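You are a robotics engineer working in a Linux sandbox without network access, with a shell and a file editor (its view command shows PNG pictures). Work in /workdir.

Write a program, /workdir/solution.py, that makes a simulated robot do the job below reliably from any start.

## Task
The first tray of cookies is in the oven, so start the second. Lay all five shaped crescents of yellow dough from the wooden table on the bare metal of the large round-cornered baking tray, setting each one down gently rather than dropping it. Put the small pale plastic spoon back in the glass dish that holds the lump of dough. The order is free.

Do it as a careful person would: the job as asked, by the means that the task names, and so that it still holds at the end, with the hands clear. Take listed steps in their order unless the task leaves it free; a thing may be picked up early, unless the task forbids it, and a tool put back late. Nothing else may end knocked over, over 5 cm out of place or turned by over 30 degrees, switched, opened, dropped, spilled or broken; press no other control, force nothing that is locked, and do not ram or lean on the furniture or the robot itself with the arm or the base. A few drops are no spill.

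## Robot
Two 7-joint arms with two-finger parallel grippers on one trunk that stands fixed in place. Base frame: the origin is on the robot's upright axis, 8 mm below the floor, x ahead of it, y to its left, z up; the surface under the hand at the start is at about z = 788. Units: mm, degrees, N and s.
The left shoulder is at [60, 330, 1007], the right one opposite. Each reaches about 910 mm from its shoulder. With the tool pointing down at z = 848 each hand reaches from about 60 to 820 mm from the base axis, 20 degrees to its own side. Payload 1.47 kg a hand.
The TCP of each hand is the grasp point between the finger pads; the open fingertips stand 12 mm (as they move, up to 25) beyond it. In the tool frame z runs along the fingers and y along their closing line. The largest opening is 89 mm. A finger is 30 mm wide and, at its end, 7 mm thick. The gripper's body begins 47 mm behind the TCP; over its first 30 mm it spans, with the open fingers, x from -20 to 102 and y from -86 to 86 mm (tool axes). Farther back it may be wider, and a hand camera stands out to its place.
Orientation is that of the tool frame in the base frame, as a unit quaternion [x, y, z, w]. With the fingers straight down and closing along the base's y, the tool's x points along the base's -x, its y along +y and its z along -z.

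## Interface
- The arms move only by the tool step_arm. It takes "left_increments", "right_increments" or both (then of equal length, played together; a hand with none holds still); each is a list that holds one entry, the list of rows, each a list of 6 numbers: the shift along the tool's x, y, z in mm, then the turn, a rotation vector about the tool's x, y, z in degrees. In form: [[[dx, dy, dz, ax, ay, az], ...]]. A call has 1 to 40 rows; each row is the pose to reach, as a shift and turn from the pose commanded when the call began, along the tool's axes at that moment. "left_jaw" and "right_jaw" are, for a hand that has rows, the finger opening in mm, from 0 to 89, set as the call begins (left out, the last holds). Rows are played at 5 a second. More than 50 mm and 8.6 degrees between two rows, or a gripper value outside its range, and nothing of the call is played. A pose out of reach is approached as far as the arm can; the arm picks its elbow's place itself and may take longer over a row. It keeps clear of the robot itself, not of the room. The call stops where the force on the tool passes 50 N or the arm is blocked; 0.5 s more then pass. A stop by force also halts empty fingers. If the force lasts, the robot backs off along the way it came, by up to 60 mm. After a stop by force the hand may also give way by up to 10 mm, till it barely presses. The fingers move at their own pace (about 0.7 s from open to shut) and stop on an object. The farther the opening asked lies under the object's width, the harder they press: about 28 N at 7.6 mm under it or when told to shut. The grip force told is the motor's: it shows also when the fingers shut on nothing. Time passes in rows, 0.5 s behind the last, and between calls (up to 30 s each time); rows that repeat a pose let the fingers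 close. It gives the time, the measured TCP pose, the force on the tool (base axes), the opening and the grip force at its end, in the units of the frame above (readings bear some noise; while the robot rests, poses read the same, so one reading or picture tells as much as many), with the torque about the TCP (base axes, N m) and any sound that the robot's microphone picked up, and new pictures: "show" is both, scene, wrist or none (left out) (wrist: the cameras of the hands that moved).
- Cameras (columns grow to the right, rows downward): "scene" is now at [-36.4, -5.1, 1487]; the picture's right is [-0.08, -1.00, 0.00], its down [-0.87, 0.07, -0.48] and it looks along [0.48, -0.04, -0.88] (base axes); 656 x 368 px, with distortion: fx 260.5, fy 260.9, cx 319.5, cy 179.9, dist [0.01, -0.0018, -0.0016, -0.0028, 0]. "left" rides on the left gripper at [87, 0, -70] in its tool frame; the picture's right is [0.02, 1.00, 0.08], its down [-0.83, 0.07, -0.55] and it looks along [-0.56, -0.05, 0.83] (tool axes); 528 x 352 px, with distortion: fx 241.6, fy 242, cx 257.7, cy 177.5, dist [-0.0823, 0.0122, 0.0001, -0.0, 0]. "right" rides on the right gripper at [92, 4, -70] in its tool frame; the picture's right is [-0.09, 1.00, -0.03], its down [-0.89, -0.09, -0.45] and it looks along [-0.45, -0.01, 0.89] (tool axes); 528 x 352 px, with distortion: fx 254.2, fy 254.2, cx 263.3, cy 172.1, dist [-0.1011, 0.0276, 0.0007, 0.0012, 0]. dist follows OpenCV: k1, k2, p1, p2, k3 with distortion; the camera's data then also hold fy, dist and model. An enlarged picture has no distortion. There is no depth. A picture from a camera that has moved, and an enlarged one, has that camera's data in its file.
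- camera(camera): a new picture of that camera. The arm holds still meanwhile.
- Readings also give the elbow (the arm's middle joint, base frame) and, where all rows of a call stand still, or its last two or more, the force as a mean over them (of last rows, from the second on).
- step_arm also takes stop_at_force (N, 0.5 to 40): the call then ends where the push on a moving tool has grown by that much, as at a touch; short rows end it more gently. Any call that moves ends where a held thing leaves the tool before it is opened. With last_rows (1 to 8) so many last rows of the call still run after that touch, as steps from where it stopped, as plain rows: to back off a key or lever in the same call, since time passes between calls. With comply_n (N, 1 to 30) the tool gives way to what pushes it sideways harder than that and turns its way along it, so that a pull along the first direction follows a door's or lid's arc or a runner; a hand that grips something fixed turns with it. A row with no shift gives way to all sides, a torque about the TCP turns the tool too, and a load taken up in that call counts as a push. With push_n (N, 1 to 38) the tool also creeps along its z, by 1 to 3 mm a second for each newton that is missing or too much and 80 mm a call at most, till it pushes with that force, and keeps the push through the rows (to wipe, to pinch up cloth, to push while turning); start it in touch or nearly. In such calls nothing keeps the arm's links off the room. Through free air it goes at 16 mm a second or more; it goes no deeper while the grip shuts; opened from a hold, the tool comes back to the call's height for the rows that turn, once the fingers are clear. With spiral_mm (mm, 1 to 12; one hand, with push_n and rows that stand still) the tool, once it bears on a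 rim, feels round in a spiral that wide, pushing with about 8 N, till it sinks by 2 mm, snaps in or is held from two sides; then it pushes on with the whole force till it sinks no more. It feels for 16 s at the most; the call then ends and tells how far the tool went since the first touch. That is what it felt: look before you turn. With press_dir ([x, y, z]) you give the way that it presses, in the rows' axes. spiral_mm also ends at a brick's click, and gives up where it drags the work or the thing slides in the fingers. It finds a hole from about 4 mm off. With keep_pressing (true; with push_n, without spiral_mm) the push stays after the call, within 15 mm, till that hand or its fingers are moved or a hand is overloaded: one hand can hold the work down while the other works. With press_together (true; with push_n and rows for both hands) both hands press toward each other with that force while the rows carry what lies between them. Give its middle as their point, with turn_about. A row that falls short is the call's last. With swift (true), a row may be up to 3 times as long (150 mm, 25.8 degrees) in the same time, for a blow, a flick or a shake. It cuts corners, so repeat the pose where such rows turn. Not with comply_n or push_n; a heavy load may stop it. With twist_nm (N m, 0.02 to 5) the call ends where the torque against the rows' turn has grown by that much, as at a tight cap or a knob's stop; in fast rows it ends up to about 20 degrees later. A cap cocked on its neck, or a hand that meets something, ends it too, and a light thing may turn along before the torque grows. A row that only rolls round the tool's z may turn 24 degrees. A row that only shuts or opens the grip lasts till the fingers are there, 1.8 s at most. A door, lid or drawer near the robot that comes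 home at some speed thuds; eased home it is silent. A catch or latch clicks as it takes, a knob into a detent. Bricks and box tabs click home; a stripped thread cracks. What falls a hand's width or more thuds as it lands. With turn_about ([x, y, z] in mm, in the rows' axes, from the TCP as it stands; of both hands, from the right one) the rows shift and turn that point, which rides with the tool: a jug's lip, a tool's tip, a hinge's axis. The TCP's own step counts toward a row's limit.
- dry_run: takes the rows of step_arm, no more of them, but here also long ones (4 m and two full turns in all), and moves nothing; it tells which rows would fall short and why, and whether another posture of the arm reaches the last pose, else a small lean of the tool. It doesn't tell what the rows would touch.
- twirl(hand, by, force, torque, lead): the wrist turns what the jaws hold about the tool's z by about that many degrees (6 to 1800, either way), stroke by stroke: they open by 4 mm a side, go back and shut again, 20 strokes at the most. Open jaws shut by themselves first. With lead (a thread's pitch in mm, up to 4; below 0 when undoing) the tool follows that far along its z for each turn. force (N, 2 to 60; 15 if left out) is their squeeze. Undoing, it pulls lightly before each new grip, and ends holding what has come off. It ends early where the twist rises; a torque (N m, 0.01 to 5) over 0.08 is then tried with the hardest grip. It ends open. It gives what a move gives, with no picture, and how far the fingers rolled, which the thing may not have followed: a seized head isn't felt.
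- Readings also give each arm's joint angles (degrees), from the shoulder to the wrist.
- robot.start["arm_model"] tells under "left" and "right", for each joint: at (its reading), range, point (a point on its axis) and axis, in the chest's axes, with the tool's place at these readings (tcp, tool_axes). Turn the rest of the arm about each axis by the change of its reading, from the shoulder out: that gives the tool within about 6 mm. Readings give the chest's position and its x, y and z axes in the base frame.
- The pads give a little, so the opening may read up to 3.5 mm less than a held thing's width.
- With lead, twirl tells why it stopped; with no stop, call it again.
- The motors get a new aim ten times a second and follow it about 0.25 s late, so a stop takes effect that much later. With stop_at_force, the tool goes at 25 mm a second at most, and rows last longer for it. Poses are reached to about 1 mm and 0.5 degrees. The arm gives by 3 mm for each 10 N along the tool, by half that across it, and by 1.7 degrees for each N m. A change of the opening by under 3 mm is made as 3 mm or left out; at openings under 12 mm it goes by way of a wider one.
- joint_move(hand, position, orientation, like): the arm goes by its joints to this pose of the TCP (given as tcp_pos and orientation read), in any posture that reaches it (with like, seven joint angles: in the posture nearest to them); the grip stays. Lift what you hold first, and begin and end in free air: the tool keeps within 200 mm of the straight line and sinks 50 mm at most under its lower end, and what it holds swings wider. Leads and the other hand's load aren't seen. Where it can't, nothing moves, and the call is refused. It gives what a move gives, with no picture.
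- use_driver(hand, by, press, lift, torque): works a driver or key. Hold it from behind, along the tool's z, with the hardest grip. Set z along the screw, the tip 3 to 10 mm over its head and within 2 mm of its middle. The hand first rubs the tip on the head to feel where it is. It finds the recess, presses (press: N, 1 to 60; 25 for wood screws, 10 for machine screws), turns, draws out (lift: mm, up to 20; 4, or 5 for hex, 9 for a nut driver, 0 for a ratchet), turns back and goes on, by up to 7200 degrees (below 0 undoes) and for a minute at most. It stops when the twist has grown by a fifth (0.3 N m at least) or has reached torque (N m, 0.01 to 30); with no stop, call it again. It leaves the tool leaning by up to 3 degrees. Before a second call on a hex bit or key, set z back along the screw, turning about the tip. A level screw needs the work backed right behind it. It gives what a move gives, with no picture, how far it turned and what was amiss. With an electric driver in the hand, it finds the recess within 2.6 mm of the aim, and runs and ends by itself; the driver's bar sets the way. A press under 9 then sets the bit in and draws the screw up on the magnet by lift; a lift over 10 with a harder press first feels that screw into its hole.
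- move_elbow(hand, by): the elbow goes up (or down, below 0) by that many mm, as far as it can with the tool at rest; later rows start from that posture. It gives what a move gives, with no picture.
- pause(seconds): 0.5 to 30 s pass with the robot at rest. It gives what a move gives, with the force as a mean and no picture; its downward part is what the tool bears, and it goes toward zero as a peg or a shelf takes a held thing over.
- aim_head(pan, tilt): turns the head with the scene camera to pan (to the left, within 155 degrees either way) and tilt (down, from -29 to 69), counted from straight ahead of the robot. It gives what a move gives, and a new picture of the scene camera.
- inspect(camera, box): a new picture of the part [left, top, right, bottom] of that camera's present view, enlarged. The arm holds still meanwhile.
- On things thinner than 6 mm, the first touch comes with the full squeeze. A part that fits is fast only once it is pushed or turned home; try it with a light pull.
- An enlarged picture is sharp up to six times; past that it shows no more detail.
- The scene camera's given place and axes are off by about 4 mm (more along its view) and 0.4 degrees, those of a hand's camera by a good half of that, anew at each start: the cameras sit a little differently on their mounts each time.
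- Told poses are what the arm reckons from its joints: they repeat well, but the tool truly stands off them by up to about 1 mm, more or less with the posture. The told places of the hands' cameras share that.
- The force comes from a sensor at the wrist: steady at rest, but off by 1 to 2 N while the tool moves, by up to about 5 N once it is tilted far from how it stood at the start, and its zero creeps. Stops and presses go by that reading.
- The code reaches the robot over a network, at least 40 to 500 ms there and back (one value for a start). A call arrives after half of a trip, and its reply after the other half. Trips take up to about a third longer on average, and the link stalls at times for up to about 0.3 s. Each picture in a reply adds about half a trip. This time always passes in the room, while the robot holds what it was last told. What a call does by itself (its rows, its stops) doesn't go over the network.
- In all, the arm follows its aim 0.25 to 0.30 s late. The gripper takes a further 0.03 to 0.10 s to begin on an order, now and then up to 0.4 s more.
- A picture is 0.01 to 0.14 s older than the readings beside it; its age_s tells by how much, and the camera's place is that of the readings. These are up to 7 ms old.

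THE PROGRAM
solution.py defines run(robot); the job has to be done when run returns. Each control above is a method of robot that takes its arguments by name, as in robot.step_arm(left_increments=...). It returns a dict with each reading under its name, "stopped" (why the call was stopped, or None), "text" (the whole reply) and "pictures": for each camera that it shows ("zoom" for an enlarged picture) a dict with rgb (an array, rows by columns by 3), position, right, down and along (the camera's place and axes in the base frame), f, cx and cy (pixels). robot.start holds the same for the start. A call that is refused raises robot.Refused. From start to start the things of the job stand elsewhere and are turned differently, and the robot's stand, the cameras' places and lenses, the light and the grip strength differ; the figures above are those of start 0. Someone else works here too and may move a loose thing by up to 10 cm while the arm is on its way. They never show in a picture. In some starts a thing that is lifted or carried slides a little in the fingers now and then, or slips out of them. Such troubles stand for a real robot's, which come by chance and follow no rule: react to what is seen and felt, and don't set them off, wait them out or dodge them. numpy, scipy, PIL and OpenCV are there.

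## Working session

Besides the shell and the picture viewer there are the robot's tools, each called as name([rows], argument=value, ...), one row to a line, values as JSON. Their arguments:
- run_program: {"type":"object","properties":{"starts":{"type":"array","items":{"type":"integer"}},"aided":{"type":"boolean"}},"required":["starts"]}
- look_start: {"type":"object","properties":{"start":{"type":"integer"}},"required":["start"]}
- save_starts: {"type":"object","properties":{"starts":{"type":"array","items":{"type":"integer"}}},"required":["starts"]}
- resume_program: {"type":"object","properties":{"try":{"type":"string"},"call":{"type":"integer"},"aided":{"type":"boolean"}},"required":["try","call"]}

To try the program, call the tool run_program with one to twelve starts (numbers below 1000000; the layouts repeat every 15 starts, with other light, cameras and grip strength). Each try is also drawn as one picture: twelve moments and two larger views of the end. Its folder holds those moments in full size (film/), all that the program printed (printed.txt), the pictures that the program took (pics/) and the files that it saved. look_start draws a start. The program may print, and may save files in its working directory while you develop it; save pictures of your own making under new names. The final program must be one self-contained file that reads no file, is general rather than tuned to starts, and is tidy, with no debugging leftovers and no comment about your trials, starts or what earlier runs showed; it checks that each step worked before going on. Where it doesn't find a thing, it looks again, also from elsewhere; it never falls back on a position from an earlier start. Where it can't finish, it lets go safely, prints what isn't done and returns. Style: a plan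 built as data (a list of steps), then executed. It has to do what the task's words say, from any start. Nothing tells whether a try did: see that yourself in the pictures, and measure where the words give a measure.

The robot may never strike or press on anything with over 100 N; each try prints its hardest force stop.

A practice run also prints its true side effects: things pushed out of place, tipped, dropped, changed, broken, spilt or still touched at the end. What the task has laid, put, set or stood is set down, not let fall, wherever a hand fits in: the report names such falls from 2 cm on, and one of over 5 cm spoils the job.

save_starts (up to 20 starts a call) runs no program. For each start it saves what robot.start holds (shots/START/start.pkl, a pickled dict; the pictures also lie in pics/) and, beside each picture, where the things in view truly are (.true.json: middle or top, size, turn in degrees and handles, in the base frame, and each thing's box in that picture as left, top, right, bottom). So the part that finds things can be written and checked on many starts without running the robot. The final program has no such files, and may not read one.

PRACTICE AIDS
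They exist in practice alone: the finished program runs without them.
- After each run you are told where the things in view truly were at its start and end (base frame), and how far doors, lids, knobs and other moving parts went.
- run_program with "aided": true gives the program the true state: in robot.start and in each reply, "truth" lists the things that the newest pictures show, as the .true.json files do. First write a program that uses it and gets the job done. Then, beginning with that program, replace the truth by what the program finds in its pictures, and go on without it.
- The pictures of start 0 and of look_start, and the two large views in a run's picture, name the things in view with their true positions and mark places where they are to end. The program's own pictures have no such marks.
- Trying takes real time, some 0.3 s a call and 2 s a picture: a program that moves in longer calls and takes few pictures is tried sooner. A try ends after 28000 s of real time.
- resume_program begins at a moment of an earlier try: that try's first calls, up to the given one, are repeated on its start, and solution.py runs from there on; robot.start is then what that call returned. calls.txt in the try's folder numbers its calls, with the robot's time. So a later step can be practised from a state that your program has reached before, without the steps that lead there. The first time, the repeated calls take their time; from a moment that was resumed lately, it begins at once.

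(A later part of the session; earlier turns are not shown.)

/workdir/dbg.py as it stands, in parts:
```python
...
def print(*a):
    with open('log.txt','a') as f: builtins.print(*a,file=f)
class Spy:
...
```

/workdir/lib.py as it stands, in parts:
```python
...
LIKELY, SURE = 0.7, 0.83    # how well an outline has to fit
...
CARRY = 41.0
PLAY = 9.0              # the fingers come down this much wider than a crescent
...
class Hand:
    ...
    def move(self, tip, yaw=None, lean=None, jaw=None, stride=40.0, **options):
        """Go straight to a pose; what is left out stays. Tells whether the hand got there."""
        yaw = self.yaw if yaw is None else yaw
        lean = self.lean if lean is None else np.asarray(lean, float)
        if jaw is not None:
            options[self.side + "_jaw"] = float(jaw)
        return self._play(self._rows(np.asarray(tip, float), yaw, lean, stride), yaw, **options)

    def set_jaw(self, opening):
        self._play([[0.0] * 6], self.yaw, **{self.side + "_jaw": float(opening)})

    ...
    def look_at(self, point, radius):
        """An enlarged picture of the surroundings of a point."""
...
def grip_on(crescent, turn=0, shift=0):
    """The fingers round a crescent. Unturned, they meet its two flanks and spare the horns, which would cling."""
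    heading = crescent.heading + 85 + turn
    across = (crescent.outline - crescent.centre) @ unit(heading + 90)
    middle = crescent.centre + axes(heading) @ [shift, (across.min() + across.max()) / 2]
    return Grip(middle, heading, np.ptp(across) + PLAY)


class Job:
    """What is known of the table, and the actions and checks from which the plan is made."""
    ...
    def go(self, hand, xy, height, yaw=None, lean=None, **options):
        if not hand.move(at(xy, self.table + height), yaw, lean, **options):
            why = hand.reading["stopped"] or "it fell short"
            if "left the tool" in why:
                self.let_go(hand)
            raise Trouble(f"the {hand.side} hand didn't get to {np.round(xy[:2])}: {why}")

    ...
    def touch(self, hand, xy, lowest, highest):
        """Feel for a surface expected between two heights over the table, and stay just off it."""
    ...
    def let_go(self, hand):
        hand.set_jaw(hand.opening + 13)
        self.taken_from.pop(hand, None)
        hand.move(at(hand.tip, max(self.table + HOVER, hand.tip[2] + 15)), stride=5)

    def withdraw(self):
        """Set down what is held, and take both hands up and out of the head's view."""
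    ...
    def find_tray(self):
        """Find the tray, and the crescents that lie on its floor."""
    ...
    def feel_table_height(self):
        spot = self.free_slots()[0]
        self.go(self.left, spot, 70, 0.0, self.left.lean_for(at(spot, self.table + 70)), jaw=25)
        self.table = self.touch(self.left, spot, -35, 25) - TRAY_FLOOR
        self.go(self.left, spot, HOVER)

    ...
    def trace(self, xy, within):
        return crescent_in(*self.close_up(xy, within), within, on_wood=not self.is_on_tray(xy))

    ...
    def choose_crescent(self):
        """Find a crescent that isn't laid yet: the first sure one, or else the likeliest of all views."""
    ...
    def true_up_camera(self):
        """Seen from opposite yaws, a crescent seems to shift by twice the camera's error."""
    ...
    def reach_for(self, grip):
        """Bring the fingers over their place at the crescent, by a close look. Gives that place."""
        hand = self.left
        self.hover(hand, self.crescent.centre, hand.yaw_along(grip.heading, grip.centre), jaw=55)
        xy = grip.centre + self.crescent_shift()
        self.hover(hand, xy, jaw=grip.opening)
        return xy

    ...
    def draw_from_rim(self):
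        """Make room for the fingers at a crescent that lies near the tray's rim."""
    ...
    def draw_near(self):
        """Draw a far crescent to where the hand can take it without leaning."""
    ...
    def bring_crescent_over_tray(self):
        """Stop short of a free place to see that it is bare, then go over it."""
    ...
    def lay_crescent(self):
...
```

```bash
cd /workdir && cat src/d_job.py
```

```text
# ---------------------------------------------------------------- the job

@dataclass
class Grip:
    """Where the fingers come down: their middle, the heading along their pads, and their opening."""
    centre: np.ndarray
    heading: float
    opening: float

    @property
    def footprint(self):
        size = PAD_WIDTH, self.opening + 2 * FINGER
        return self.centre + (grid(0.5, 0.125).reshape(-1, 2) * size) @ axes(self.heading).T


def grip_on(crescent, turn=0, shift=0):
    """The fingers round a crescent. Unturned, they meet its two flanks and spare the horns, which would cling."""
    heading = crescent.heading + 85 + turn
    across = (crescent.outline - crescent.centre) @ unit(heading + 90)
    middle = crescent.centre + axes(heading) @ [shift, (across.min() + across.max()) / 2]
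    return Grip(middle, heading, np.ptp(across) + PLAY)


class Job:
    """What is known of the table, and the actions and checks from which the plan is made."""

    def __init__(self, robot):
        self.robot = robot
        self.left, self.right = Hand(robot, "left"), Hand(robot, "right")
        self.table = TABLE_HEIGHT
        self.tray = self.dish = self.spoon = None
        self.dish_picture = None            # the dish as it was last seen from above
        self.dough_level = None             # what is yellower than this on the tray is dough
        self.crescent = None                # the chosen crescent
        self.laid = []                      # the places of the crescents on the tray
        self.neighbours = []                # the places of all crescents but the chosen one
        self.bare = []                      # places where a close look showed no crescent
        self.doubted = []                   # places from which the dish has seemed to be gone
        self.taken_from = {}                # for a hand that holds something, the way to put it back

    # Moves that all steps share.

    def view(self, hand, x, y, height, tilt=0.0):
        hand.aim_down(at([x, y], self.table + height), tilt)
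        return hand.look()

    def go(self, hand, xy, height, yaw=None, lean=None, **options):
        if not hand.move(at(xy, self.table + height), yaw, lean, **options):
            why = hand.reading["stopped"] or "it fell short"
            if "left the tool" in why:
                self.let_go(hand)
            raise Trouble(f"the {hand.side} hand didn't get to {np.round(xy[:2])}: {why}")

    def hover(self, hand, xy, yaw=None, **options):
        self.go(hand, xy, HOVER, yaw, hand.lean_for(at(xy, self.table + HOVER)), **options)

    def touch(self, hand, xy, lowest, highest):
        """Feel for a surface expected between two heights over the table, and stay just off it."""
        self.go(hand, xy, highest, stride=8, stop_at_force=TOUCH_FORCE)
        z = hand.feel_down(xy, self.table + lowest)
        if z is None:
            raise Trouble(f"the {hand.side} hand felt nothing under it")
        hand.move(at(xy, z + 0.8))
        return z

    def let_go(self, hand):
        hand.set_jaw(hand.opening + 13)
        self.taken_from.pop(hand, None)
        hand.move(at(hand.tip, max(self.table + HOVER, hand.tip[2] + 15)), stride=5)

    def withdraw(self):
        """Set down what is held, and take both hands up and out of the head's view."""
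        for hand, (x, y, height) in ((self.right, RIGHT_VIEWS[0]), (self.left, LEFT_VIEWS[0])):
            if hand in self.taken_from:
                above, yaw, lean = self.taken_from[hand]
                hand.move(at(hand.tip, above[2]), stride=10)
                hand.move(above, yaw, lean, stride=25)
                hand.feel_down(hand.tip, self.table - 4)
                self.let_go(hand)
            if hand.tip[2] < self.table + 130:
                inward_by = 50 * unit(heading_of(hand.shoulder - hand.tip))
                hand.move(at(hand.tip, max(self.table + HOVER, hand.tip[2])), stride=10)
                hand.move(at(hand.tip[:2] + inward_by, self.table + 140))
            hand.aim_down(at([x, y], self.table + height))

    # The tray.

    def tray_pictures(self):
        if self.tray:   # the far end has to be in view: it is the one with wood beyond it
            yield self.view(self.left, *self.tray.place(10, 100), 500, tilt=6)
        yield self.robot.aim_head(pan=-8, tilt=55)["pictures"]["scene"]
        for view in LEFT_VIEWS:
            yield self.view(self.left, *view)

    def find_tray(self):
        """Find the tray, and the crescents that lie on its floor."""
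        for picture in self.tray_pictures():
            tray = tray_in(picture, self.table)
            if tray.score > 0.12:
                flat = Flat(picture, at(tray.centre, self.table + TRAY_FLOOR + CRESCENT_WAIST), 360, 1.5)
                self.dough_level = np.median(flat.yellow[beyond_tray(*tray.local(flat.xy).T).T < -25]) + 0.22
                places = [patch.mean(axis=0) for patch in flat.patches(self.dough_level, 200, 1000)]
                self.tray, self.laid = tray, [xy for xy in places if beyond_tray(*tray.local(xy)) < -15]
                return
        raise Trouble("the tray wasn't found")

    def is_on_tray(self, xy):
        return beyond_tray(*self.tray.local(xy[:2])) < 0

    def count_laid(self):
        self.find_tray()
        return len(self.laid)

    def free_slots(self):
        """The free places on the tray, those in easy reach first."""
        slots = [xy for slot in SLOTS if not is_near(xy := self.tray.place(*slot), self.laid, 50)]
        return sorted(slots, key=lambda xy: np.linalg.norm(self.left.lean_for(at(xy, self.table + HOVER))))

    def feel_table_height(self):
        spot = self.free_slots()[0]
        self.go(self.left, spot, 70, 0.0, self.left.lean_for(at(spot, self.table + 70)), jaw=25)
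        self.table = self.touch(self.left, spot, -35, 25) - TRAY_FLOOR
        self.go(self.left, spot, HOVER)

    # The crescents.

    def close_up(self, xy, within):
        """An enlarged picture of where a crescent may lie, and that point."""
        point = at(xy, self.table + TRAY_FLOOR * self.is_on_tray(xy) + CRESCENT_WAIST)
        return self.left.look_at(point, max(within + 28, 46)), point

    def trace(self, xy, within):
        return crescent_in(*self.close_up(xy, within), within, on_wood=not self.is_on_tray(xy))

    def trace_from_above(self, xy, within=18):
        tilt = np.interp(distance(xy, self.left.shoulder), [350, 600], [-16, 0])
        self.left.aim_down(at(xy, self.table + 340), tilt)
        return self.trace(xy, within)

    def trace_pushed(self, heading, by):
        """Find the chosen crescent again after a push."""
        self.crescent = self.trace_from_above(self.crescent.centre + by * unit(heading), 30)
        if self.crescent.score < LIKELY:
            raise Trouble("the crescent isn't where it was pushed to")

    def crescent_shift(self):
        """How far the chosen crescent seems to lie from where it was traced."""
        seen = trace_crescent(*self.close_up(self.crescent.centre, 18), 18, [self.crescent.outline], range(-30, 31, 5))
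        if seen.score < LIKELY or abs(seen.heading) > 15:
            raise Trouble("the crescent no longer lies as it did")
        return seen.centre - self.crescent.centre

    def choose_crescent(self):
        """Find a crescent that isn't laid yet: the first sure one, or else the likeliest of all views."""
        missing = max(CRESCENTS - len(self.laid), 1)
        best = LIKELY
        for view in LEFT_VIEWS:
            places = [xy for xy in likely_crescents(self.view(self.left, *view), view, self.table)
                      if not is_near(xy, self.laid, 25) and distance(xy, self.left.shoulder) < 840]
            places.sort(key=lambda xy: is_near(xy, self.bare, 15))
            for xy in places[:missing + 3]:
                crescent = self.trace_from_above(xy)
                if crescent.score > best:
                    self.crescent, best = crescent, crescent.score
                    self.neighbours = [other for other in places[:missing] if other is not xy] + self.laid
                if crescent.score > SURE:
                    return
                if crescent.score < LIKELY:
                    self.bare.append(xy)
        if best == LIKELY:
            raise Trouble("no crescent was found on the table")

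    def true_up_camera(self):
        """Seen from opposite yaws, a crescent seems to shift by twice the camera's error."""
        hand = self.left
        shifts = []
        for yaw in (-90, 90):
            self.hover(hand, self.crescent.centre, yaw, jaw=55)
            shifts.append(self.crescent_shift())
        if distance(*shifts) > 18:
            raise Trouble("the crescent moved between two looks")
        hand.camera_error += at((shifts[1] - shifts[0]) / 2, 0) @ hand.frame

    def lack_of_room(self, grip, neighbours=()):
        """By how much the fingers come too near to the tray's rim or to other crescents."""
        gaps = [np.linalg.norm(grip.footprint - xy, axis=1).min() - 14 for xy in neighbours]
        gaps.append(abs(beyond_tray(*self.tray.local(grip.footprint).T) + 10).min() - 10)
        return max(3 - min(gaps), 0)

    def reach_for(self, grip):
        """Bring the fingers over their place at the crescent, by a close look. Gives that place."""
        hand = self.left
        self.hover(hand, self.crescent.centre, hand.yaw_along(grip.heading, grip.centre), jaw=55)
        xy = grip.centre + self.crescent_shift()
        self.hover(hand, xy, jaw=grip.opening)
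        return xy

    def nudge(self, fingers, heading, travel, height=1.5):
        """Set the fingers down by the crescent and push it a little way, as long as nothing resists."""
        hand, xy = self.left, self.reach_for(fingers)
        z = self.touch(hand, xy, -5, 24) + height
        for part in (0, travel, travel - 5):
            if not hand.move(at(xy + part * unit(heading), z), stride=5, stop_at_force=2 * TOUCH_FORCE):
                break
        self.go(hand, hand.tip, HOVER, stride=8)

    def lay_flat(self):
        """Tip over a crescent that stands on edge, with a stroke that passes over it once it lies."""
        crescent = self.crescent
        if crescent.on_edge and not self.lack_of_room(Grip(crescent.centre, crescent.heading, 50)):
            heading = max((crescent.heading + 90, crescent.heading - 90),
                          key=lambda heading: unit(heading) @ (self.tray.centre - crescent.centre))
            self.nudge(Grip(crescent.centre - 24 * unit(heading), heading + 90, 2), heading, 45, 15)
            self.trace_pushed(heading, 22)

    def draw_from_rim(self):
        """Make room for the fingers at a crescent that lies near the tray's rim."""
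        crescent = self.crescent
        if self.lack_of_room(grip_on(crescent)):
            away = max(self.tray.heading + np.arange(0, 360, 90),
                       key=lambda heading: abs(beyond_tray(*self.tray.local(crescent.centre + unit(heading)))))
            cages = [grip_on(crescent, away - crescent.heading + turn, shift)
                     for turn, shift in product((5, -20, 30, -40, 50), (0, -6, 6))]
            cage = min(cages, key=lambda grip: self.lack_of_room(grip, self.neighbours))
            if self.lack_of_room(cage, self.neighbours) < 4:
                self.nudge(cage, away, 25)
                self.trace_pushed(away, 18)

    def draw_near(self):
        """Draw a far crescent to where the hand can take it without leaning."""
        crescent, hand = self.crescent, self.left
        home = heading_of(hand.shoulder[:2] - crescent.centre)
        too_far = distance(crescent.centre, hand.shoulder) - UPRIGHT_REACH
        if too_far > 0:
            behind = ((crescent.centre - crescent.outline) @ unit(home)).max() + PAD_WIDTH / 2 + 7
            self.nudge(Grip(crescent.centre - behind * unit(home), home, 13), home, too_far + 25)
            self.trace_pushed(home, too_far + 15)

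    def take_crescent(self):
        hand = self.left
        grips = [(abs(turn) / 10 + abs(shift) / 4, grip_on(self.crescent, turn, shift))
                 for turn, shift in product(range(-90, 90, 10), (0, -4, 4, -8, 8))]
        _, grip = min(grips, key=lambda pair: pair[0] + 2 * self.lack_of_room(pair[1], self.neighbours))
        xy = self.reach_for(grip)
        self.touch(hand, xy, -5, 18)
        hand.set_jaw(max(grip.opening - PLAY - SQUEEZE, LEAST_OPENING))
        self.taken_from[hand] = at(xy, self.table + CARRY), hand.yaw, hand.lean
        self.go(hand, xy, CARRY, stride=8)
        if self.trace(self.crescent.centre, within=10).score > SURE:
            self.let_go(hand)
            raise Trouble("the crescent has stayed on the table")

    def bring_crescent_over_tray(self):
        """Stop short of a free place to see that it is bare, then go over it."""
        hand = self.left
        for slot in self.free_slots():
            outward = heading_of(slot - hand.shoulder[:2])
            lean = hand.lean_for(at(slot, self.table + HOVER))
            self.go(hand, slot - 60 * unit(outward), CARRY, outward, lean, stride=25)
            floor = Flat(hand.look(), at(slot, self.table + TRAY_FLOOR + CRESCENT_WAIST), 26, 1.0)
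            if not floor.patches(self.dough_level, 40, np.inf):
                self.go(hand, slot, CARRY, stride=25)
                return
        raise Trouble("no bare place was seen on the tray")

    def lay_crescent(self):
        hand = self.left
        dough = hand.tip - CRESCENT_WAIST * hand.frame[:, 2]
        if not Flat(hand.look(), dough, 14, 0.5).patches(self.dough_level, 60, np.inf):
            self.let_go(hand)
            raise Trouble("the crescent was lost on the way")
        self.touch(hand, hand.tip, TRAY_FLOOR - 6, TRAY_FLOOR + 12)
        self.let_go(hand)

    def all_lie_flat(self):
        """Look closely at the crescents on the tray. One that stands on edge becomes the chosen one."""
        self.find_tray()
        for xy in self.laid:
            self.crescent = self.trace_from_above(xy)
            if self.crescent.score > LIKELY and self.crescent.on_edge:
                return False
        return True

    # The spoon.

    def find_dish(self):
        for view in RIGHT_VIEWS:
            dish = best_of(dishes_in(self.view(self.right, *view), view, self.table))
            if dish.score > 0.42:
                self.dish = dish
                return
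        raise Trouble("the glass dish wasn't found")

    def spoon_is_in_dish(self):
        self.withdraw()
        self.find_dish()
        self.right.aim_down(at(self.dish.centre - [50, 0], self.table + 420))
        self.dish_picture = self.right.look_at(at(self.dish.centre, self.table + DISH_HEIGHT), DISH_RADIUS + 25)
        # Glare on the glass is somewhat like a spoon, so one that hasn't been handled yet has to fit surely.
        return spoon_within(self.dish, self.dish_picture, self.table).score > (LIKELY if self.spoon else SURE)

    def find_spoon(self):
        hand = self.right
        for view in RIGHT_VIEWS:
            flat = Flat(self.view(hand, *view), at(view, self.table + SPOON_WAIST), 400, 2.5)
            spoon = best_of(spoon_near(guess, hand.look_at(at(guess.centre, self.table), 100), self.table)
                            for guess in spoons_in(flat, np.arange(0, 360, 4))
                            if distance(guess.centre, self.dish.centre) > 0.7 * DISH_RADIUS)
            if spoon.score > LIKELY:
                self.spoon = spoon
                return
        raise Trouble("the spoon wasn't found")

    def check_spoon_is_held(self):
        if not 5.5 < self.right.opening < 30:
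            self.let_go(self.right)
            raise Trouble("the spoon isn't between the fingers")

    def take_spoon(self):
        hand, guess = self.right, self.spoon
        self.hover(hand, guess.centre, hand.yaw_along(guess.heading, guess.centre))
        picture = hand.look()
        spoon = spoon_near(guess, picture, self.table)
        if spoon.score < 0.45:
            raise Trouble("the spoon no longer lies as it did")
        # At the table's edge the fingers close a little toward the wood, so as not to push the spoon off.
        flat = Flat(picture, at(spoon.centre, self.table), 30, 2.0)
        wood = flat.yellow > 0.6 * np.percentile(flat.yellow, 90)
        inland = flat.xy[wood].mean(axis=0) - spoon.centre
        xy = spoon.centre + 0.2 * inland
        self.hover(hand, xy, hand.yaw + (spoon.heading - guess.heading + 90) % 180 - 90, jaw=30)
        self.touch(hand, xy, -6, 14)
        hand.set_jaw(3)
        self.taken_from[hand] = at(xy + 2 * inland, self.table + HOVER), hand.yaw, hand.lean
        hand.move(at(xy + 2 * inland, self.table + HOVER), stride=12)
        self.check_spoon_is_held()

    def bring_spoon_over_dish(self):
        """Go over the dish's free side and see that it is still there. No place is doubted twice."""
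        hand, xy = self.right, self.dish.place(48, 0)
        self.hover(hand, xy, hand.yaw_along(self.dish.heading + 90, xy), stride=25)
        self.check_spoon_is_held()
        found_again = is_near(self.dish.centre, self.doubted, 15)
        if not found_again and not dish_has_stayed(self.dish, self.dish_picture, hand.look(), self.table):
            self.doubted.append(self.dish.centre)
            raise Trouble("the dish no longer stands where it did")

    def lay_spoon(self):
        self.touch(self.right, self.right.tip, 2, DISH_HEIGHT - 3)
        self.let_go(self.right)


# ---------------------------------------------------------------- the plan

@dataclass
class Step:
    name: str
    actions: list                       # each raises Trouble where it sees that it hasn't worked
    check: Optional[Callable] = None    # a look at the outcome; a step without one is done by its actions
    needs: tuple = ()
    tries: int = 6
    done: bool = False


def make_plan(job):
    height = Step("find the tray and feel how high it stands", [job.withdraw, job.find_tray, job.feel_table_height])
    camera = Step("true up the left hand's camera", [job.choose_crescent, job.true_up_camera], needs=(height,))
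    crescents = []
    for number in range(1, CRESCENTS + 1):
        crescents.append(Step(f"lay crescent {number} on the tray",
                              [job.choose_crescent, job.draw_near, job.lay_flat, job.draw_from_rim, job.take_crescent,
                               job.bring_crescent_over_tray, job.lay_crescent],
                              lambda number=number: job.count_laid() >= number, needs=(height, *crescents)))
    flat = Step("see that the crescents lie flat", [job.lay_flat], job.all_lie_flat, needs=tuple(crescents), tries=3)
    spoon = Step("put the spoon in the glass dish",
                 [job.find_spoon, job.take_spoon, job.bring_spoon_over_dish, job.lay_spoon],
                 job.spoon_is_in_dish, needs=(height,))
    return [height, camera, *crescents, flat, spoon]


def carry_out(step, job):
    """Work at a step till it is seen to be done. Tells whether it is."""
    for _ in range(step.tries):
        try:
            if step.check() if step.check else step.done:
                return True
            for action in step.actions:
                action()
            if step.check and not step.check():
                raise Trouble("a look shows that it isn't done yet")
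            return True
        except (Trouble, job.robot.Refused) as trouble:
            print(f"{step.name}: {trouble}")
            with suppress(job.robot.Refused):
                job.withdraw()
    return False


def run(robot):
    job = Job(robot)
    plan = make_plan(job)
    # The second pass sees that all still holds, and takes up what was left.
    for step in plan + plan:
        step.done = all(needed.done for needed in step.needs) and carry_out(step, job)
    job.withdraw()
    left_undone = [step.name for step in plan if not step.done]
    print("Not done: " + "; ".join(left_undone) if left_undone else "All done.")
```

```bash
cd /workdir && cat src/c_see.py
```

```text
# ---------------------------------------------------------------- seeing

YELLOW_WEIGHTS = (0.0, 1.5)     # in some light the dough is no yellower than the wood
PALE_WEIGHT = -10.0


def grid(half, step):
    offsets = step * np.arange(-round(half / step), round(half / step) + 1)
    return np.stack(np.meshgrid(offsets, offsets), axis=-1)


class Flat:
    """A picture laid flat on the level plane through a point, as a square about that point."""

    def __init__(self, picture, point, half, step):
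        self.step = step
        self.xy = point[:2] + grid(half, step)
        pixels = project(picture, np.insert(self.xy, 2, point[2], axis=2)).astype(np.float32)
        smooth = cv2.GaussianBlur(picture["rgb"].astype(np.float32), (0, 0), 0.7)
        self.rgb = cv2.GaussianBlur(cv2.remap(smooth, pixels, None, cv2.INTER_LINEAR), (0, 0), 1.0)
        self.yellow = (self.rgb[..., 1] - self.rgb[..., 2]) / (self.rgb[..., 1] + 8)

    def disc(self, diameter):
        size = 2 * round(diameter / self.step / 2) + 1
        return cv2.getStructuringElement(cv2.MORPH_ELLIPSE, (size, size))

    def edges(self, weight, faint):
        """Arrows toward what is brighter and, by weight, yellower; of unit length unless the slope is faint."""
        cue = np.log(self.rgb[..., :2].mean(axis=-1) + 8) + weight * self.yellow
        slope = np.stack(np.gradient(cue, self.step)[::-1], axis=-1)
        return slope / np.sqrt((slope ** 2).sum(axis=-1, keepdims=True) + faint ** 2)

    def sample(self, values, xy):
        return cv2.remap(values, np.float32((xy - self.xy[0, 0]) / self.step), None, cv2.INTER_LINEAR)

    def patches(self, level, least_area, most_area):
        """The places covered by each patch of such a size that is yellower than level."""
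        mask = cv2.morphologyEx(np.uint8(self.yellow > level), cv2.MORPH_OPEN, self.disc(6))
        _, labels, stats, _ = cv2.connectedComponentsWithStats(mask)
        areas = stats[:, cv2.CC_STAT_AREA] * self.step ** 2
        return [self.xy[labels == label] for label in range(1, len(areas)) if least_area < areas[label] < most_area]


@dataclass
class Fit:
    """Where a shape lies, and how well it fits there."""
    centre: np.ndarray
    heading: float
    score: float

    def local(self, xy):
        return (xy - self.centre) @ axes(self.heading)

    def place(self, along, across):
        return self.centre + axes(self.heading) @ [along, across]


def best_of(fits):
    return max(fits, key=lambda fit: fit.score, default=Fit(np.zeros(2), 0.0, 0.0))


def fit_shape(flat, cue, shape, reach, headings):
    """Fit a shape, given as pairs of regions: in each pair the cue is to be higher in the first."""
    fits = []
    for heading in headings:
        along, across = np.moveaxis(grid(reach, flat.step) @ axes(heading), -1, 0)
        kernels = [np.float32(high / high.sum() - low / low.sum()) for high, low in shape(along, across)]
        score = np.min([cv2.filter2D(cue, -1, kernel, borderType=cv2.BORDER_CONSTANT) for kernel in kernels], axis=0)
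        fits.append(Fit(flat.xy.reshape(-1, 2)[score.argmax()], float(heading), float(score.max())))
    return best_of(fits)


def inward(outline):
    """The inward normals of an outline that runs anticlockwise."""
    way = np.roll(outline, -1, axis=0) - np.roll(outline, 1, axis=0)
    return way @ axes(90).T / np.linalg.norm(way, axis=1, keepdims=True)


def match_outline(flat, edges, outline, headings, allowed=True):
    """The allowed places where edges run along an outline, the best first."""
    size, margin = len(edges), int(np.linalg.norm(outline, axis=1).max() / flat.step) + 1
    padded = np.pad(np.moveaxis(edges, -1, 0), ((0, 0), (margin, margin), (margin, margin)))
    scores = np.zeros((len(headings), size, size), np.float32)
    for score, heading in zip(scores, headings):
        turned = outline @ axes(heading).T
        for (column, row), normal in zip(np.rint(turned / flat.step).astype(int) + margin, np.float32(inward(turned))):
            window = padded[:, row:row + size, column:column + size]
            score += normal[0] * window[0] + normal[1] * window[1]
    best = scores.max(axis=0) / len(outline) * allowed
    peaks = np.argwhere((best == maximum_filter(best, int(36 / flat.step))) & (best > 0))
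    fits = [Fit(flat.xy[row, column], headings[scores[:, row, column].argmax()], best[row, column])
            for row, column in peaks]
    return sorted(fits, key=lambda fit: -fit.score)


def beyond_tray(along, across):
    """How far outside the tray's rim a place lies; below 0 inside."""
    return np.maximum(abs(along) - TRAY_LENGTH / 2, abs(across) - TRAY_WIDTH / 2)


def tray_in(picture, table):
    """The tray is a grey rectangle with wood round most of it."""
    def shape(along, across):
        out = beyond_tray(along, across)
        around = (out > 0) & (out < 50)
        return [(around, out < 0), (around, (out < 0) & (out > -50))]

    flat = Flat(picture, at(TABLE_MIDDLE, table + TRAY_HEIGHT), 800, 8.0)
    rough = fit_shape(flat, flat.yellow, shape, 440, np.arange(-90, 90, 3))
    flat = Flat(picture, at(rough.centre, table + TRAY_HEIGHT), 460, 3.0)
    return fit_shape(flat, flat.yellow, shape, 440, rough.heading + np.arange(-2, 2.5, 0.5))


def dish_in(picture, near, table):
    """The dish is a ring that is paler inside than outside. Its heading points from the lump to the free side."""
    flat = Flat(picture, at(near, table + DISH_HEIGHT), 2 * DISH_RADIUS + 15, 1.5)
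    edges = flat.edges(PALE_WEIGHT, 0.03)
    circle = DISH_RADIUS * unit(np.arange(0, 360, 3)).T
    rim = best_of(fit for size in np.arange(0.92, 1.085, 0.01)
                  for fit in match_outline(flat, edges, size * circle, [0]))
    within = np.linalg.norm(flat.xy - rim.centre, axis=-1) < 0.9 * DISH_RADIUS
    level = np.percentile(flat.yellow[within], [45, 88]).mean()
    lump = cv2.morphologyEx((within & (flat.yellow > level)).astype(np.uint8), cv2.MORPH_OPEN, flat.disc(18))
    reach = ((flat.xy[lump > 0] - rim.centre) @ unit(np.arange(360))).max(axis=0, initial=-DISH_RADIUS)
    return Fit(rim.centre, float(reach.argmin()), rim.score if lump.any() else 0.0)


def dishes_in(picture, point, table):
    """The rings round all patches as large as the lump, or as half of it: the spoon may lie across it."""
    flat = Flat(picture, at(point, table + LUMP_HEIGHT), 400, 2.0)
    lumps = []
    for level in np.arange(0.3, 0.9, 0.03):
        for patch in flat.patches(level, 4500, 17000):
            if not is_near(patch.mean(axis=0), lumps, 40):
                lumps.append(patch.mean(axis=0))
    return [dish for lump in lumps if distance((dish := dish_in(picture, lump, table)).centre, lump) < 70]


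def dish_has_stayed(dish, before, now, table):
    """Whether lump and glass show where they did before, left and right of the fingers and what these hold."""
    point = at(dish.centre, table + LUMP_HEIGHT)
    old, new = (Flat(picture, point, DISH_RADIUS, 2.0) for picture in (before, now))
    within = np.linalg.norm(new.xy - dish.centre, axis=-1) < DISH_RADIUS
    aside = abs((np.insert(new.xy, 2, point[2], axis=2) - now["position"]) @ now["right"]) > 38
    shown = within & aside & (cv2.erode(new.rgb[..., 0], new.disc(12)) > 0)
    return np.corrcoef(old.yellow[shown], new.yellow[shown])[0, 1] > 0.55


def spoon_by_side(flat, headings):
    """A spoon along the table's edge shows one side only: a pale bar with a bowl at its front, against wood."""
    end, neck = 66, 28

    def left_side(along, across):
        out = np.maximum(abs(along) - end, across - np.interp(along, *SPOON_SIDE[::-1].T))
        inside, around = (across >= 0) & (out < 0), (across >= 0) & (out >= 0) & (out < 9)
        tail, waist, bowl = along < -neck, abs(along) <= neck, along > neck
        bulge = bowl & inside & (across > 5)
        return [(tail & inside, around & (along < -end) & (across < 7)), (tail & inside, tail & around),
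                (waist & inside, waist & around), (bulge, waist & around), (bulge, bowl & around)]

    def right_side(along, across):
        return left_side(along, -across)

    ground = np.median(flat.yellow[flat.yellow >= 0.5 * np.percentile(flat.yellow, 98)])
    pale = np.clip((0.85 * ground - flat.yellow) / (0.25 * ground), 0, 1)
    return best_of(fit_shape(flat, pale, side, end + 15, headings) for side in (left_side, right_side))


def spoon_by_outline(flat, headings, allowed=True):
    corners = np.vstack([SPOON_SIDE, SPOON_SIDE[::-1] * [1, -1]])
    outline = np.linspace(corners, np.roll(corners, -1, axis=0), 3, endpoint=False, axis=1).reshape(-1, 2)
    edges = flat.edges(PALE_WEIGHT, 0.1)
    return best_of(fit for size in (0.94, 1.0, 1.06)
                   for fit in match_outline(flat, edges, size * outline, headings, allowed))


def spoons_in(flat, headings):
    return [spoon_by_outline(flat, headings), spoon_by_side(flat, headings)]


def spoon_near(guess, picture, table):
    """What is most like the spoon about a guess, either way round, in a closer picture."""
    flat = Flat(picture, at(guess.centre, table + SPOON_WAIST), 100, 1.0)
    fits = spoons_in(flat, guess.heading + np.r_[-10:11:2, 170:191:2])
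    return best_of(fit for fit in fits if distance(fit.centre, guess.centre) < 25)


def spoon_within(dish, picture, table):
    """What is most like the spoon well within the dish's rim."""
    flat = Flat(picture, at(dish.centre, table + 20), DISH_RADIUS + 30, 1.2)
    within = np.linalg.norm(flat.xy - dish.centre, axis=-1) < 0.7 * DISH_RADIUS
    return spoon_by_outline(flat, np.arange(0, 360, 2), within)


def likely_crescents(picture, point, table):
    """The places in a whole picture that are worth a closer look, the likeliest first."""
    flat = Flat(picture, at(point, table + CRESCENT_WAIST), 360, 1.3)
    yellow = cv2.erode(flat.yellow, flat.disc(10)) > 0.3
    fits = []
    for weight, outline in product(YELLOW_WEIGHTS, (CRESCENT, BENT)):
        fits += match_outline(flat, flat.edges(weight, 0.01), outline[::2], np.arange(0, 360, 10), yellow)
    places = []
    for fit in sorted(fits, key=lambda fit: -fit.score):
        if fit.score > 0.6 and not is_near(fit.centre, places, 20):
            places.append(fit.centre)
    return places


@dataclass
class Crescent:
    outline: np.ndarray
    heading: float      # from horn to horn
    score: float
    on_edge: bool = False

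    @property
    def centre(self):
        return self.outline.mean(axis=0)


def trace_crescent(picture, point, within, outlines, headings):
    """Lay outlines on the edges near a point and let them cling to these. Gives the best."""
    coarse, fine = (Flat(picture, point, within + 24, step) for step in (0.8, 0.4))
    allowed = (np.linalg.norm(coarse.xy - point[:2], axis=-1) < within) & (coarse.yellow > 0.3)
    shifts = np.arange(-2, 2.1, 0.2)
    traced = []
    for weight in YELLOW_WEIGHTS:
        rough, strong, faint = coarse.edges(weight, 0.02), fine.edges(weight, 0.15), fine.edges(weight, 0.02)
        for model in outlines:
            centred = model - model.mean(axis=0)
            for fit in match_outline(coarse, rough, centred, headings, allowed)[:1]:
                outline = fit.centre + centred @ axes(fit.heading).T
                for _ in range(3):
                    normals = inward(outline)[:, None]
                    pull = (fine.sample(strong, outline[:, None] + shifts[:, None] * normals) * normals).sum(axis=-1)
                    pull = gaussian_filter1d(pull, 2, axis=0, mode="wrap")
                    shift = shifts[np.argmax(pull - 0.03 * shifts ** 2, axis=1)]
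                    outline = outline + gaussian_filter1d(shift[:, None] * normals[:, 0], 2, axis=0, mode="wrap")
                clinging = (fine.sample(faint, outline[None])[0] * inward(outline)).sum(axis=-1).mean()
                traced.append(Crescent(outline, fit.heading, (fit.score + 2 * clinging) / 3))
    return max(traced, key=lambda crescent: crescent.score, default=Crescent(point[:2] + CRESCENT, 0.0, 0.0))


def crescent_in(picture, point, within, on_wood):
    """What is most like a crescent near a point, be it lying or on edge."""
    lying = trace_crescent(picture, point, within, LYING, range(0, 360, 5))
    standing = trace_crescent(picture, point, within, ON_EDGE, range(0, 180, 5))
    standing.on_edge = True
    if on_wood:     # a plain oval also fits a knot, or the half of a crescent that stands out from the wood
        standing.score -= 0.12
    return best_of([lying, standing])
```

```bash
cd /workdir && cat ex16.py; cat build.sh; cat lg.sh; cat dbg.py; ls; ls tries 2>/dev/null | tail -20
```

```text
def run(robot):
    robot=Spy(robot);J=robot.job=Job(robot);L=J.left
    def close(w):
        t=robot.pause(seconds=0.5)['clock'];L.set_jaw(w);return L.opening-w,L.reading['clock']-t
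    s=lambda r:f"{r[0]:+.1f}/{r[1]:.1f}"
    def summary(R):
        R=np.array(R);m=np.median(R,axis=0)
        return 'med'+s(m)+' '+' '.join(s(r) for r in R if abs(r[0]-m[0])>.9 or abs(r[1]-m[1])>.25)
    try:
        J.withdraw();R=[]
        for k in range(25): w=23+k*.08;L.set_jaw(w+17);R.append(close(w))
        print('air',summary(R))
        J.find_tray();J.feel_table_height();J.choose_crescent();J.true_up_camera()
        for k in range(5):
          try:
            J.find_tray();J.choose_crescent();J.draw_near();J.draw_from_rim()
            grip=grip_on(J.crescent);xy=J.reach_for(grip);J.touch(L,xy,-5,18);W=grip.opening-PLAY;w=W-np.interp(W,[24,30],[4,8])
            o=[f'{J.tray.centre[0]:.0f} W{W:.0f}',s(close(w))]
            robot.tag='shut';L.look_at(L.tip+[0,0,6],30);robot.tag=None
            J.go(L,xy,CARRY,stride=8);o.append(f'{L.opening-w:+.1f}')
            if J.trace(J.crescent.centre, within=10).score > SURE: print(*o,'STAYED');J.let_go(L);continue
            J.bring_crescent_over_tray();J.lay_crescent();print(*o)
          except Trouble as t: print(str(t)[:90])
    except Exception: print(traceback.format_exc()[-300:])
    pickle.dump([d for d in robot.D if d['tag']],open('data.pkl','wb'))
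    robot.aim_head(pan=120,tilt=-20)
    for h in (L,J.right): h.move(h.shoulder+[500,0,250],0,[30,0]);h.move(h.shoulder+[650,0,450],0,[110,0])
cat src/[a-d]_*.py > lib.py
if [ "$1" = final ]; then cp lib.py solution.py; else cat lib.py dbg.py spy.py > solution.py; fi
python -c "import solution"
R=${1:-$(ls runs | tail -1 | cut -c1-3)}
for f in runs/$R*; do echo "== $f touch $(grep '   touch' $f/log.txt | awk '{printf "%s ",$2}') open $(grep -o 'open=[0-9.]*' $f/log.txt | cut -c6- | tr '\n' ' ')"; grep -v -e '   touch' -e feel_table -e choose_cr -e true_up -e take_ -e _spoon -e spoon_is $f/log.txt | cut -c1-170 | uniq -c | cut -c6- | head -30; done

# ---- debug harness
import builtins,pickle,sys,traceback
def print(*a):
    with open('log.txt','a') as f: builtins.print(*a,file=f)
class Spy:
    def __init__(s,r): s.r=r;s.start=r.start;s.Refused=r.Refused;s.D=[];s.job=None;s.truth=[];s.tag=None
    def __getattr__(s,n):
        def f(**k):
            o=getattr(s.r,n)(**k)
            if o.get('stopped') and 'feel_down' not in [x.name for x in traceback.extract_stack()]: print('STOP',o['stopped'][:150])
            for c,p in (o.get('pictures') or {}).items():
                st=[x.name for x in traceback.extract_stack()][:-1];s.truth=o.get('truth',[])
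                h=getattr(s.job,k.get('camera','left'),s.job.left)
                s.D.append(dict(stack=st[-5:],cam=k.get('camera',c),zoom=c=='zoom',p=dict(p),truth=s.truth,z0=s.job.table,tip=h.tip,frame=h.frame,w=h.opening,clock=max(s.job.left.reading['clock'],s.job.right.reading['clock']),tag=s.tag))
            return o
        return f
an.py
build.sh
cfg.py
dbg.py
dd.py
e30.py
e31.py
e32.py
e33.py
ed.py
ex1.py
ex10.py
ex11.py
ex12.py
ex13.py
ex14.py
ex15.py
ex16.py
ex2.py
ex3.py
ex4.py
ex5.py
ex6.py
ex7.py
ex8.py
ex9.py
exlib.py
exvis.py
final_a.py
lg.sh
lib.py
mon.py
pairs.pkl
pics
pp.py
runs
shots
show6.sh
solution.py
spoons.pkl
spy.py
src
src_limb
src_v21
start0
t1.py
t10.py
t11.py
t12.py
t2.py
t20.py
t21.py
t22.py
t23.py
t24.py
t25.py
t26.py
t27.py
t28.py
t29.py
t3.py
t30.py
t31.py
t32.py
t33.py
t34.py
t35.py
t36.py
t37.py
t38.py
t39.py
t4.py
t40.py
t5.py
t6.py
t7.py
t8.py
t9.py
tr.py
v
```

```bash
cd /workdir && for f in runs/031*; do echo == $f; cat $f/log.txt; done; cat spy.py; ls runs/031_start304; grep -n "left_jaw" runs/031_start304/calls.txt | sed -n 50,70p | cut -c1-250
```

```text
== runs/031_start301
air med-0.2/1.2 +0.0/1.6
618 W33 +0.3/5.9 +0.3
616 W32 +0.2/5.8 +0.2
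616 W33 -0.3/1.9 -0.3 STAYED
616 W33 +0.2/5.8 +0.2
616 W33 -2.4/1.4 -2.4
== runs/031_start304
air med-0.0/1.2 -0.4/1.6
467 W33 -2.5/5.8 -2.5
467 W33 +0.0/1.9 +0.0 STAYED
467 W33 +0.1/1.2 +0.1
467 W31 -0.6/5.7 -0.6
467 W33 +0.2/5.7 +0.2
== runs/031_start307
air med-0.1/1.2 +0.1/1.7
608 W33 -2.5/1.4 -2.5
608 W32 -2.5/1.4 -2.5
608 W32 +0.1/5.8 +0.1
608 W32 -0.4/5.8 -0.4
608 W32 -0.5/6.6 -0.5
== runs/031_start309
air med-0.0/1.1 
595 W32 -0.1/1.8 +0.3 STAYED
595 W33 +0.1/5.6 +0.1
595 W33 -0.7/2.2 -0.7 STAYED
595 W33 +0.2/5.7 +0.2
595 W31 -2.4/1.4 -2.4
== runs/031_start310
air med-0.0/1.2 
565 W33 -2.5/5.7 -2.2
565 W33 -2.2/1.4 -2.2
565 W32 -0.8/1.4 -0.8
565 W31 -0.3/5.7 -0.3
565 W32 +0.2/6.5 +0.2

_Job=Job
def _wrap(cls,name):
    f=getattr(cls,name)
    def g(self,*a,**k):
        try:
            r=f(self,*a,**k)
        finally:
            pass
        extra=''
        if name=='choose_crescent': extra=f'c={self.crescent.centre.round(1)} s={self.crescent.score:.2f}'
        if name=='take_crescent': extra=f'open={self.left.opening} lean={np.linalg.norm(self.left.lean):.0f}'
        if name=='touch': r0=r;print(f'   touch {r-self.table:.1f}');return r
        if name=='trace_pushed': extra=f'edge={self.crescent.on_edge} c={self.crescent.centre.round(1)} s={self.crescent.score:.2f}'
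        if name=='true_up_camera': extra=f'err={self.left.camera_error.round(1)}'
        if name=='feel_table_height': extra=f'z={self.table:.1f}'
        if name=='find_spoon': extra=f'{self.spoon}'
        if name=='take_spoon': extra=f'open={self.right.opening}'
        print(f'  [{max(self.left.reading["clock"],self.right.reading["clock"]):.0f}]',name,'' if r is None else r,extra)
        return r
    setattr(cls,name,g)
for _n in 'touch feel_table_height choose_crescent true_up_camera take_crescent nudge trace_pushed all_lie_flat spoon_is_in_dish find_spoon take_spoon bring_spoon_over_dish lay_spoon'.split(): _wrap(Job,_n)
_run=run
def run(robot):
    global Job
    R=Spy(robot)
    def mk(r):
        R.job=_Job(r);return R.job
    Job=mk
    try: _run(R)
    except Exception: print(traceback.format_exc())
    finally: pickle.dump(R.D,open('data.pkl','wb'))
calls.txt
data.pkl
film
film.png
log.txt
pics
printed.txt
solution.py
```

```bash
cd /workdir && cat > ex17.py <<'EOF'
def run(robot):
    robot=Spy(robot);J=robot.job=Job(robot);L=J.left
    def close(w):
        t=robot.pause(seconds=0.5)['clock'];L.set_jaw(w);return L.opening-w,L.reading['clock']-t,L.reading['left_grasp_force']
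    s=lambda r:f"{r[0]:+.1f}/{r[1]:.1f}/{r[2]:.1f}"
    try:
        J.withdraw()
        J.find_tray();J.feel_table_height();J.choose_crescent();J.true_up_camera()
        for k in range(5):
          try:
            J.find_tray();J.choose_crescent();J.draw_near();J.draw_from_rim()
            grip=grip_on(J.crescent);xy=J.reach_for(grip);J.touch(L,xy,-5,18);W=grip.opening-PLAY;w=W-2.5
            r=close(w);o=[f'W{W:.0f}',s(r)]
            if r[0]>-1.5:
                w-=5.5;o.append(s(close(w)))
            robot.tag='shut';L.look_at(L.tip+[0,0,6],30);robot.tag=None
            J.go(L,xy,CARRY,stride=8);o.append(f'{L.opening-w:+.1f}')
            if J.trace(J.crescent.centre, within=10).score > SURE: print(*o,'STAYED');J.let_go(L);continue
            J.bring_crescent_over_tray();J.lay_crescent();print(*o)
          except Trouble as t: print(str(t)[:90])
    except Exception: print(traceback.format_exc()[-300:])
    pickle.dump([d for d in robot.D if d['tag']],open('data.pkl','wb'))
    robot.aim_head(pan=120,tilt=-20)
    for h in (L,J.right): h.move(h.shoulder+[500,0,250],0,[30,0]);h.move(h.shoulder+[650,0,450],0,[110,0])
EOF
cat src/[a-d]_*.py > lib.py; cat lib.py dbg.py ex17.py > solution.py
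```

```text
(no output)
```

run_program(starts=[301,304,307,309,310], aided=true)

```text
start 301: the program ran to its end; ended at 296 s after 165 calls; force stops 0; side effects: none; picture: runs/032_start301/film.png
truly, at the start (base frame, mm): dough crescent middle [576.0, 409.0, 785.0]; round-cornered baking tray middle [613.0, 21.0, 794.0], turned 98.0 degrees; dough crescent middle [528.0, 388.0, 785.0]; dough crescent middle [455.0, 261.0, 785.0]; dough crescent middle [710.0, 428.0, 785.0]; dough crescent middle [472.0, 375.0, 785.0]; plastic spoon middle [416.0, -414.0, 781.0], turned -32.0 degrees; glass dish middle [748.0, -378.0, 801.0], turned 77.0 degrees
truly, at the end (base frame, mm): dough crescent middle [443.0, 61.0, 788.0]; round-cornered baking tray middle [613.0, 21.0, 794.0], turned 98.0 degrees; dough crescent middle [506.0, 70.0, 788.0]; dough crescent middle [576.0, 78.0, 788.0]

start 304: the program ran to its end; ended at 265 s after 147 calls; force stops 0; side effects: none; picture: runs/032_start304/film.png
truly, at the start (base frame, mm): dough crescent middle [536.0, 338.0, 778.0]; round-cornered baking tray middle [467.0, -20.0, 788.0], turned -84.0 degrees; dough crescent middle [659.0, 301.0, 778.0]; dough crescent middle [602.0, 314.0, 778.0]; dough crescent middle [437.0, 321.0, 778.0]; dough crescent middle [264.0, 331.0, 778.0]; plastic spoon middle [221.0, -521.0, 775.0], turned 69.0 degrees; glass dish middle [549.0, -471.0, 794.0], turned -124.0 degrees
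truly, at the end (base frame, mm): round-cornered baking tray middle [467.0, -20.0, 788.0], turned -84.0 degrees; dough crescent middle [553.0, 56.0, 782.0]; dough crescent middle [604.0, 314.0, 778.0]; dough crescent middle [429.0, 306.0, 780.0]; dough crescent middle [264.0, 329.0, 778.0]

start 307: the program ran to its end; ended at 308 s after 163 calls; force stops 0; side effects: none; picture: runs/032_start307/film.png
truly, at the start (base frame, mm): dough crescent middle [680.0, 340.0, 790.0]; round-cornered baking tray middle [606.0, -12.0, 799.0], turned 97.0 degrees; dough crescent middle [749.0, 313.0, 790.0]; dough crescent middle [423.0, 295.0, 789.0]; dough crescent middle [578.0, 393.0, 790.0]; dough crescent middle [312.0, 332.0, 790.0]; plastic spoon middle [331.0, -486.0, 786.0], turned -85.0 degrees; glass dish middle [575.0, -383.0, 806.0], turned -87.0 degrees
truly, at the end (base frame, mm): round-cornered baking tray middle [606.0, -12.0, 799.0], turned 97.0 degrees; dough crescent middle [508.0, 57.0, 793.0]; dough crescent middle [562.0, 46.0, 792.0]; dough crescent middle [431.0, 2.0, 793.0]
truly, parts that move: mixer speed slider slides from 0 (shut) to 24 (open) mm: 0 at the start, 0 to 0 on the way, 0 at the end

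start 309: the program ran to its end; ended at 305 s after 176 calls; force stops 0; side effects: none; picture: runs/032_start309/film.png
truly, at the start (base frame, mm): dough crescent middle [525.0, 248.0, 788.0]; round-cornered baking tray middle [596.0, -155.0, 797.0], turned -92.0 degrees; dough crescent middle [626.0, 170.0, 788.0]; dough crescent middle [812.0, 116.0, 788.0]; dough crescent middle [666.0, 84.0, 788.0]; dough crescent middle [354.0, 193.0, 788.0]; plastic spoon middle [335.0, -653.0, 784.0], turned 92.0 degrees; glass dish middle [560.0, -520.0, 804.0], turned -101.0 degrees; dough bit middle [545.0, -488.0, 792.0]; dough bit middle [577.0, -499.0, 791.0]; dough lump middle [561.0, -545.0, 802.0]
truly, at the end (base frame, mm): dough crescent middle [500.0, -76.0, 796.0]; round-cornered baking tray middle [596.0, -155.0, 797.0], turned -92.0 degrees; dough crescent middle [559.0, -89.0, 791.0]; dough crescent middle [492.0, -157.0, 791.0]; dough crescent middle [432.0, -129.0, 792.0]; dough crescent middle [557.0, -160.0, 791.0]

start 310: the program ran to its end; ended at 287 s after 156 calls; force stops 0; side effects: none; picture: runs/032_start310/film.png
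truly, at the start (base frame, mm): dough crescent middle [360.0, 337.0, 794.0]; round-cornered baking tray middle [567.0, 30.0, 803.0], turned 95.0 degrees; dough crescent middle [544.0, 288.0, 794.0]; dough crescent middle [592.0, 338.0, 793.0]; dough crescent middle [733.0, 360.0, 794.0]; dough crescent middle [483.0, 390.0, 794.0]; plastic spoon middle [328.0, -541.0, 790.0], turned -68.0 degrees; glass dish middle [567.0, -366.0, 810.0], turned -66.0 degrees; dough bit middle [536.0, -349.0, 798.0]; dough bit middle [568.0, -339.0, 797.0]
truly, at the end (base frame, mm): round-cornered baking tray middle [567.0, 30.0, 803.0], turned 95.0 degrees; dough crescent middle [590.0, 79.0, 797.0]; dough crescent middle [528.0, 86.0, 796.0]; dough crescent middle [456.0, 83.0, 797.0]
```

```bash
cd /workdir && for f in runs/032*; do echo == $f; cat $f/log.txt; done
```

```text
== runs/032_start301
W33 -0.3/5.8/0.1 -0.9/1.1/0.5 -0.9
W31 -0.2/1.3/0.1 -0.5/1.1/0.4 -0.5
W33 +0.2/1.2/0.0 -1.0/1.1/0.5 -1.0
W33 +0.2/1.2/0.0 +0.3/1.1/0.6 -0.4
W33 +0.4/1.2/0.1 +0.2/1.3/0.5 +0.2
== runs/032_start304
the crescent was lost on the way
W33 -0.6/1.3/0.0 -3.9/1.3/0.2 -3.9
W33 -0.1/1.2/0.0 -2.6/5.8/0.2 -2.6
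W31 -0.1/1.2/0.1 -0.2/1.7/0.2 -0.2 STAYED
W33 -0.2/5.8/0.0 +0.5/1.2/0.0 +0.5 STAYED
== runs/032_start307
W32 -0.4/1.3/0.1 -2.9/1.4/0.9 -2.9
W32 -0.3/5.8/0.1 -2.4/1.2/0.4 -2.4
W32 -0.4/1.2/0.1 -2.5/1.2/0.4 -2.9
W32 +0.1/1.2/0.0 -2.0/1.3/0.2 -2.4
W32 -0.2/1.2/0.1 -2.7/1.2/0.8 -2.7
== runs/032_start309
W33 -0.6/1.1/0.0 -1.8/1.0/0.3 -2.3
W33 +0.4/1.1/0.1 -2.1/1.3/0.4 -2.1
W33 +0.5/1.1/0.0 -2.0/1.0/0.4 -2.0
W33 -0.0/1.0/0.0 -1.3/1.1/0.5 -1.7
W31 -0.1/1.1/0.0 -1.8/1.0/0.0 -1.8
== runs/032_start310
W33 -0.7/1.2/0.1 -1.7/5.7/0.5 -1.7
W32 +0.2/1.2/0.1 -1.5/5.8/0.1 -1.5
W32 -0.5/1.2/0.2 -0.5/1.5/0.8 -0.5 STAYED
W31 +0.1/1.1/0.0 -1.2/1.4/0.3 -1.2
W32 -0.4/5.8/0.0 -1.7/1.2/0.7 -1.7
```

```bash
cd /workdir && grep -l twirl *.py; for r in $(ls runs | cut -c1-3 | uniq); do f=$(ls -d runs/$r* | head -1); echo "$r n=$(ls -d runs/$r* | wc -l) $(grep -h '^SQUEEZE' $f/solution.py | cut -c1-40)"; done; for e in ex9 ex10 ex11 ex12 ex13 ex14; do echo "--- $e"; grep -n -i "set_jaw\|squeeze" $e.py | cut -c1-220; done
```

```text
002 n=1 
003 n=8 
006 n=3 
007 n=4 
008 n=1 
009 n=6 
010 n=6 
011 n=3 SQUEEZE = 4.0
012 n=10 SQUEEZE = 4.0
013 n=6 SQUEEZE = 4.0
014 n=2 SQUEEZE = 4.0
015 n=3 SQUEEZE = 4.0
016 n=3 SQUEEZE = 3.0           # the dough is s
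017 n=8 SQUEEZE = 3.0           # the dough is s
018 n=4 SQUEEZE = 3.0           # the dough is s
019 n=5 SQUEEZE = 3.0           # the dough is s
020 n=9 SQUEEZE = 3.0           # the dough is s
021 n=6 SQUEEZE = 8.5           # the dough is s
022 n=6 SQUEEZE = 8.5           # the dough is s
023 n=10 SQUEEZE = 8.0           # the dough is s
024 n=1 SQUEEZE = 8.0           # the dough is s
025 n=4 SQUEEZE = 8.0           # the dough is s
026 n=6 SQUEEZE = 8.0           # the dough is s
027 n=5 SQUEEZE = 8.0           # the dough is s
SQUEEZE=10.0
028 n=5 SQUEEZE = 8.0           # the dough is s
029 n=4 SQUEEZE = 8.0           # the dough is s
SQUEEZE=10.0
030 n=8 SQUEEZE = 8.0           # the dough is s
031 n=5 SQUEEZE = 8.0           # the dough is s
032 n=5 SQUEEZE = 8.0           # the dough is s
--- ex9
--- ex10
8:        snap('down');hand.set_jaw(hand.opening+13);snap('open')
--- ex11
25:                xy=J.reach_round(g);J.touch(L,xy,-5,18);L.set_jaw(g.width-sq);w=L.opening
32:                J.touch(L,x2,-3,12);P=at(slot,J.table+9);c0=tru('down');L.set_jaw(g.width+8);c1=tru('open')
--- ex12
24:                xy=J.reach_round(g);J.touch(L,xy,-5,18);L.set_jaw(g.width-sq);w=L.opening
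30:                J.touch(L,x2,-3,12);P=at(slot,J.table+9);c0=tru('down');L.set_jaw(g.width+9);c1=tru('open')
--- ex13
15:                n+=1;V=('fast','slow')[n%2];globals()['SQUEEZE']=(10,8,7)[rep]
23:                J.touch(L,L.tip,-3,15);P=at(L.tip,J.table+9);c0=tru('down');L.set_jaw(w+13);J.taken_from.clear();c1=tru('open')
--- ex14
15:            grip=grip_on(J.crescent);xy=J.reach_for(grip);J.touch(L,xy,-5,18);w=grip.opening-PLAY-SQUEEZE
16:            L.set_jaw(w+3.5);o+=[f(w+3.5)];L.set_jaw(w);o+=[f(w)]
```

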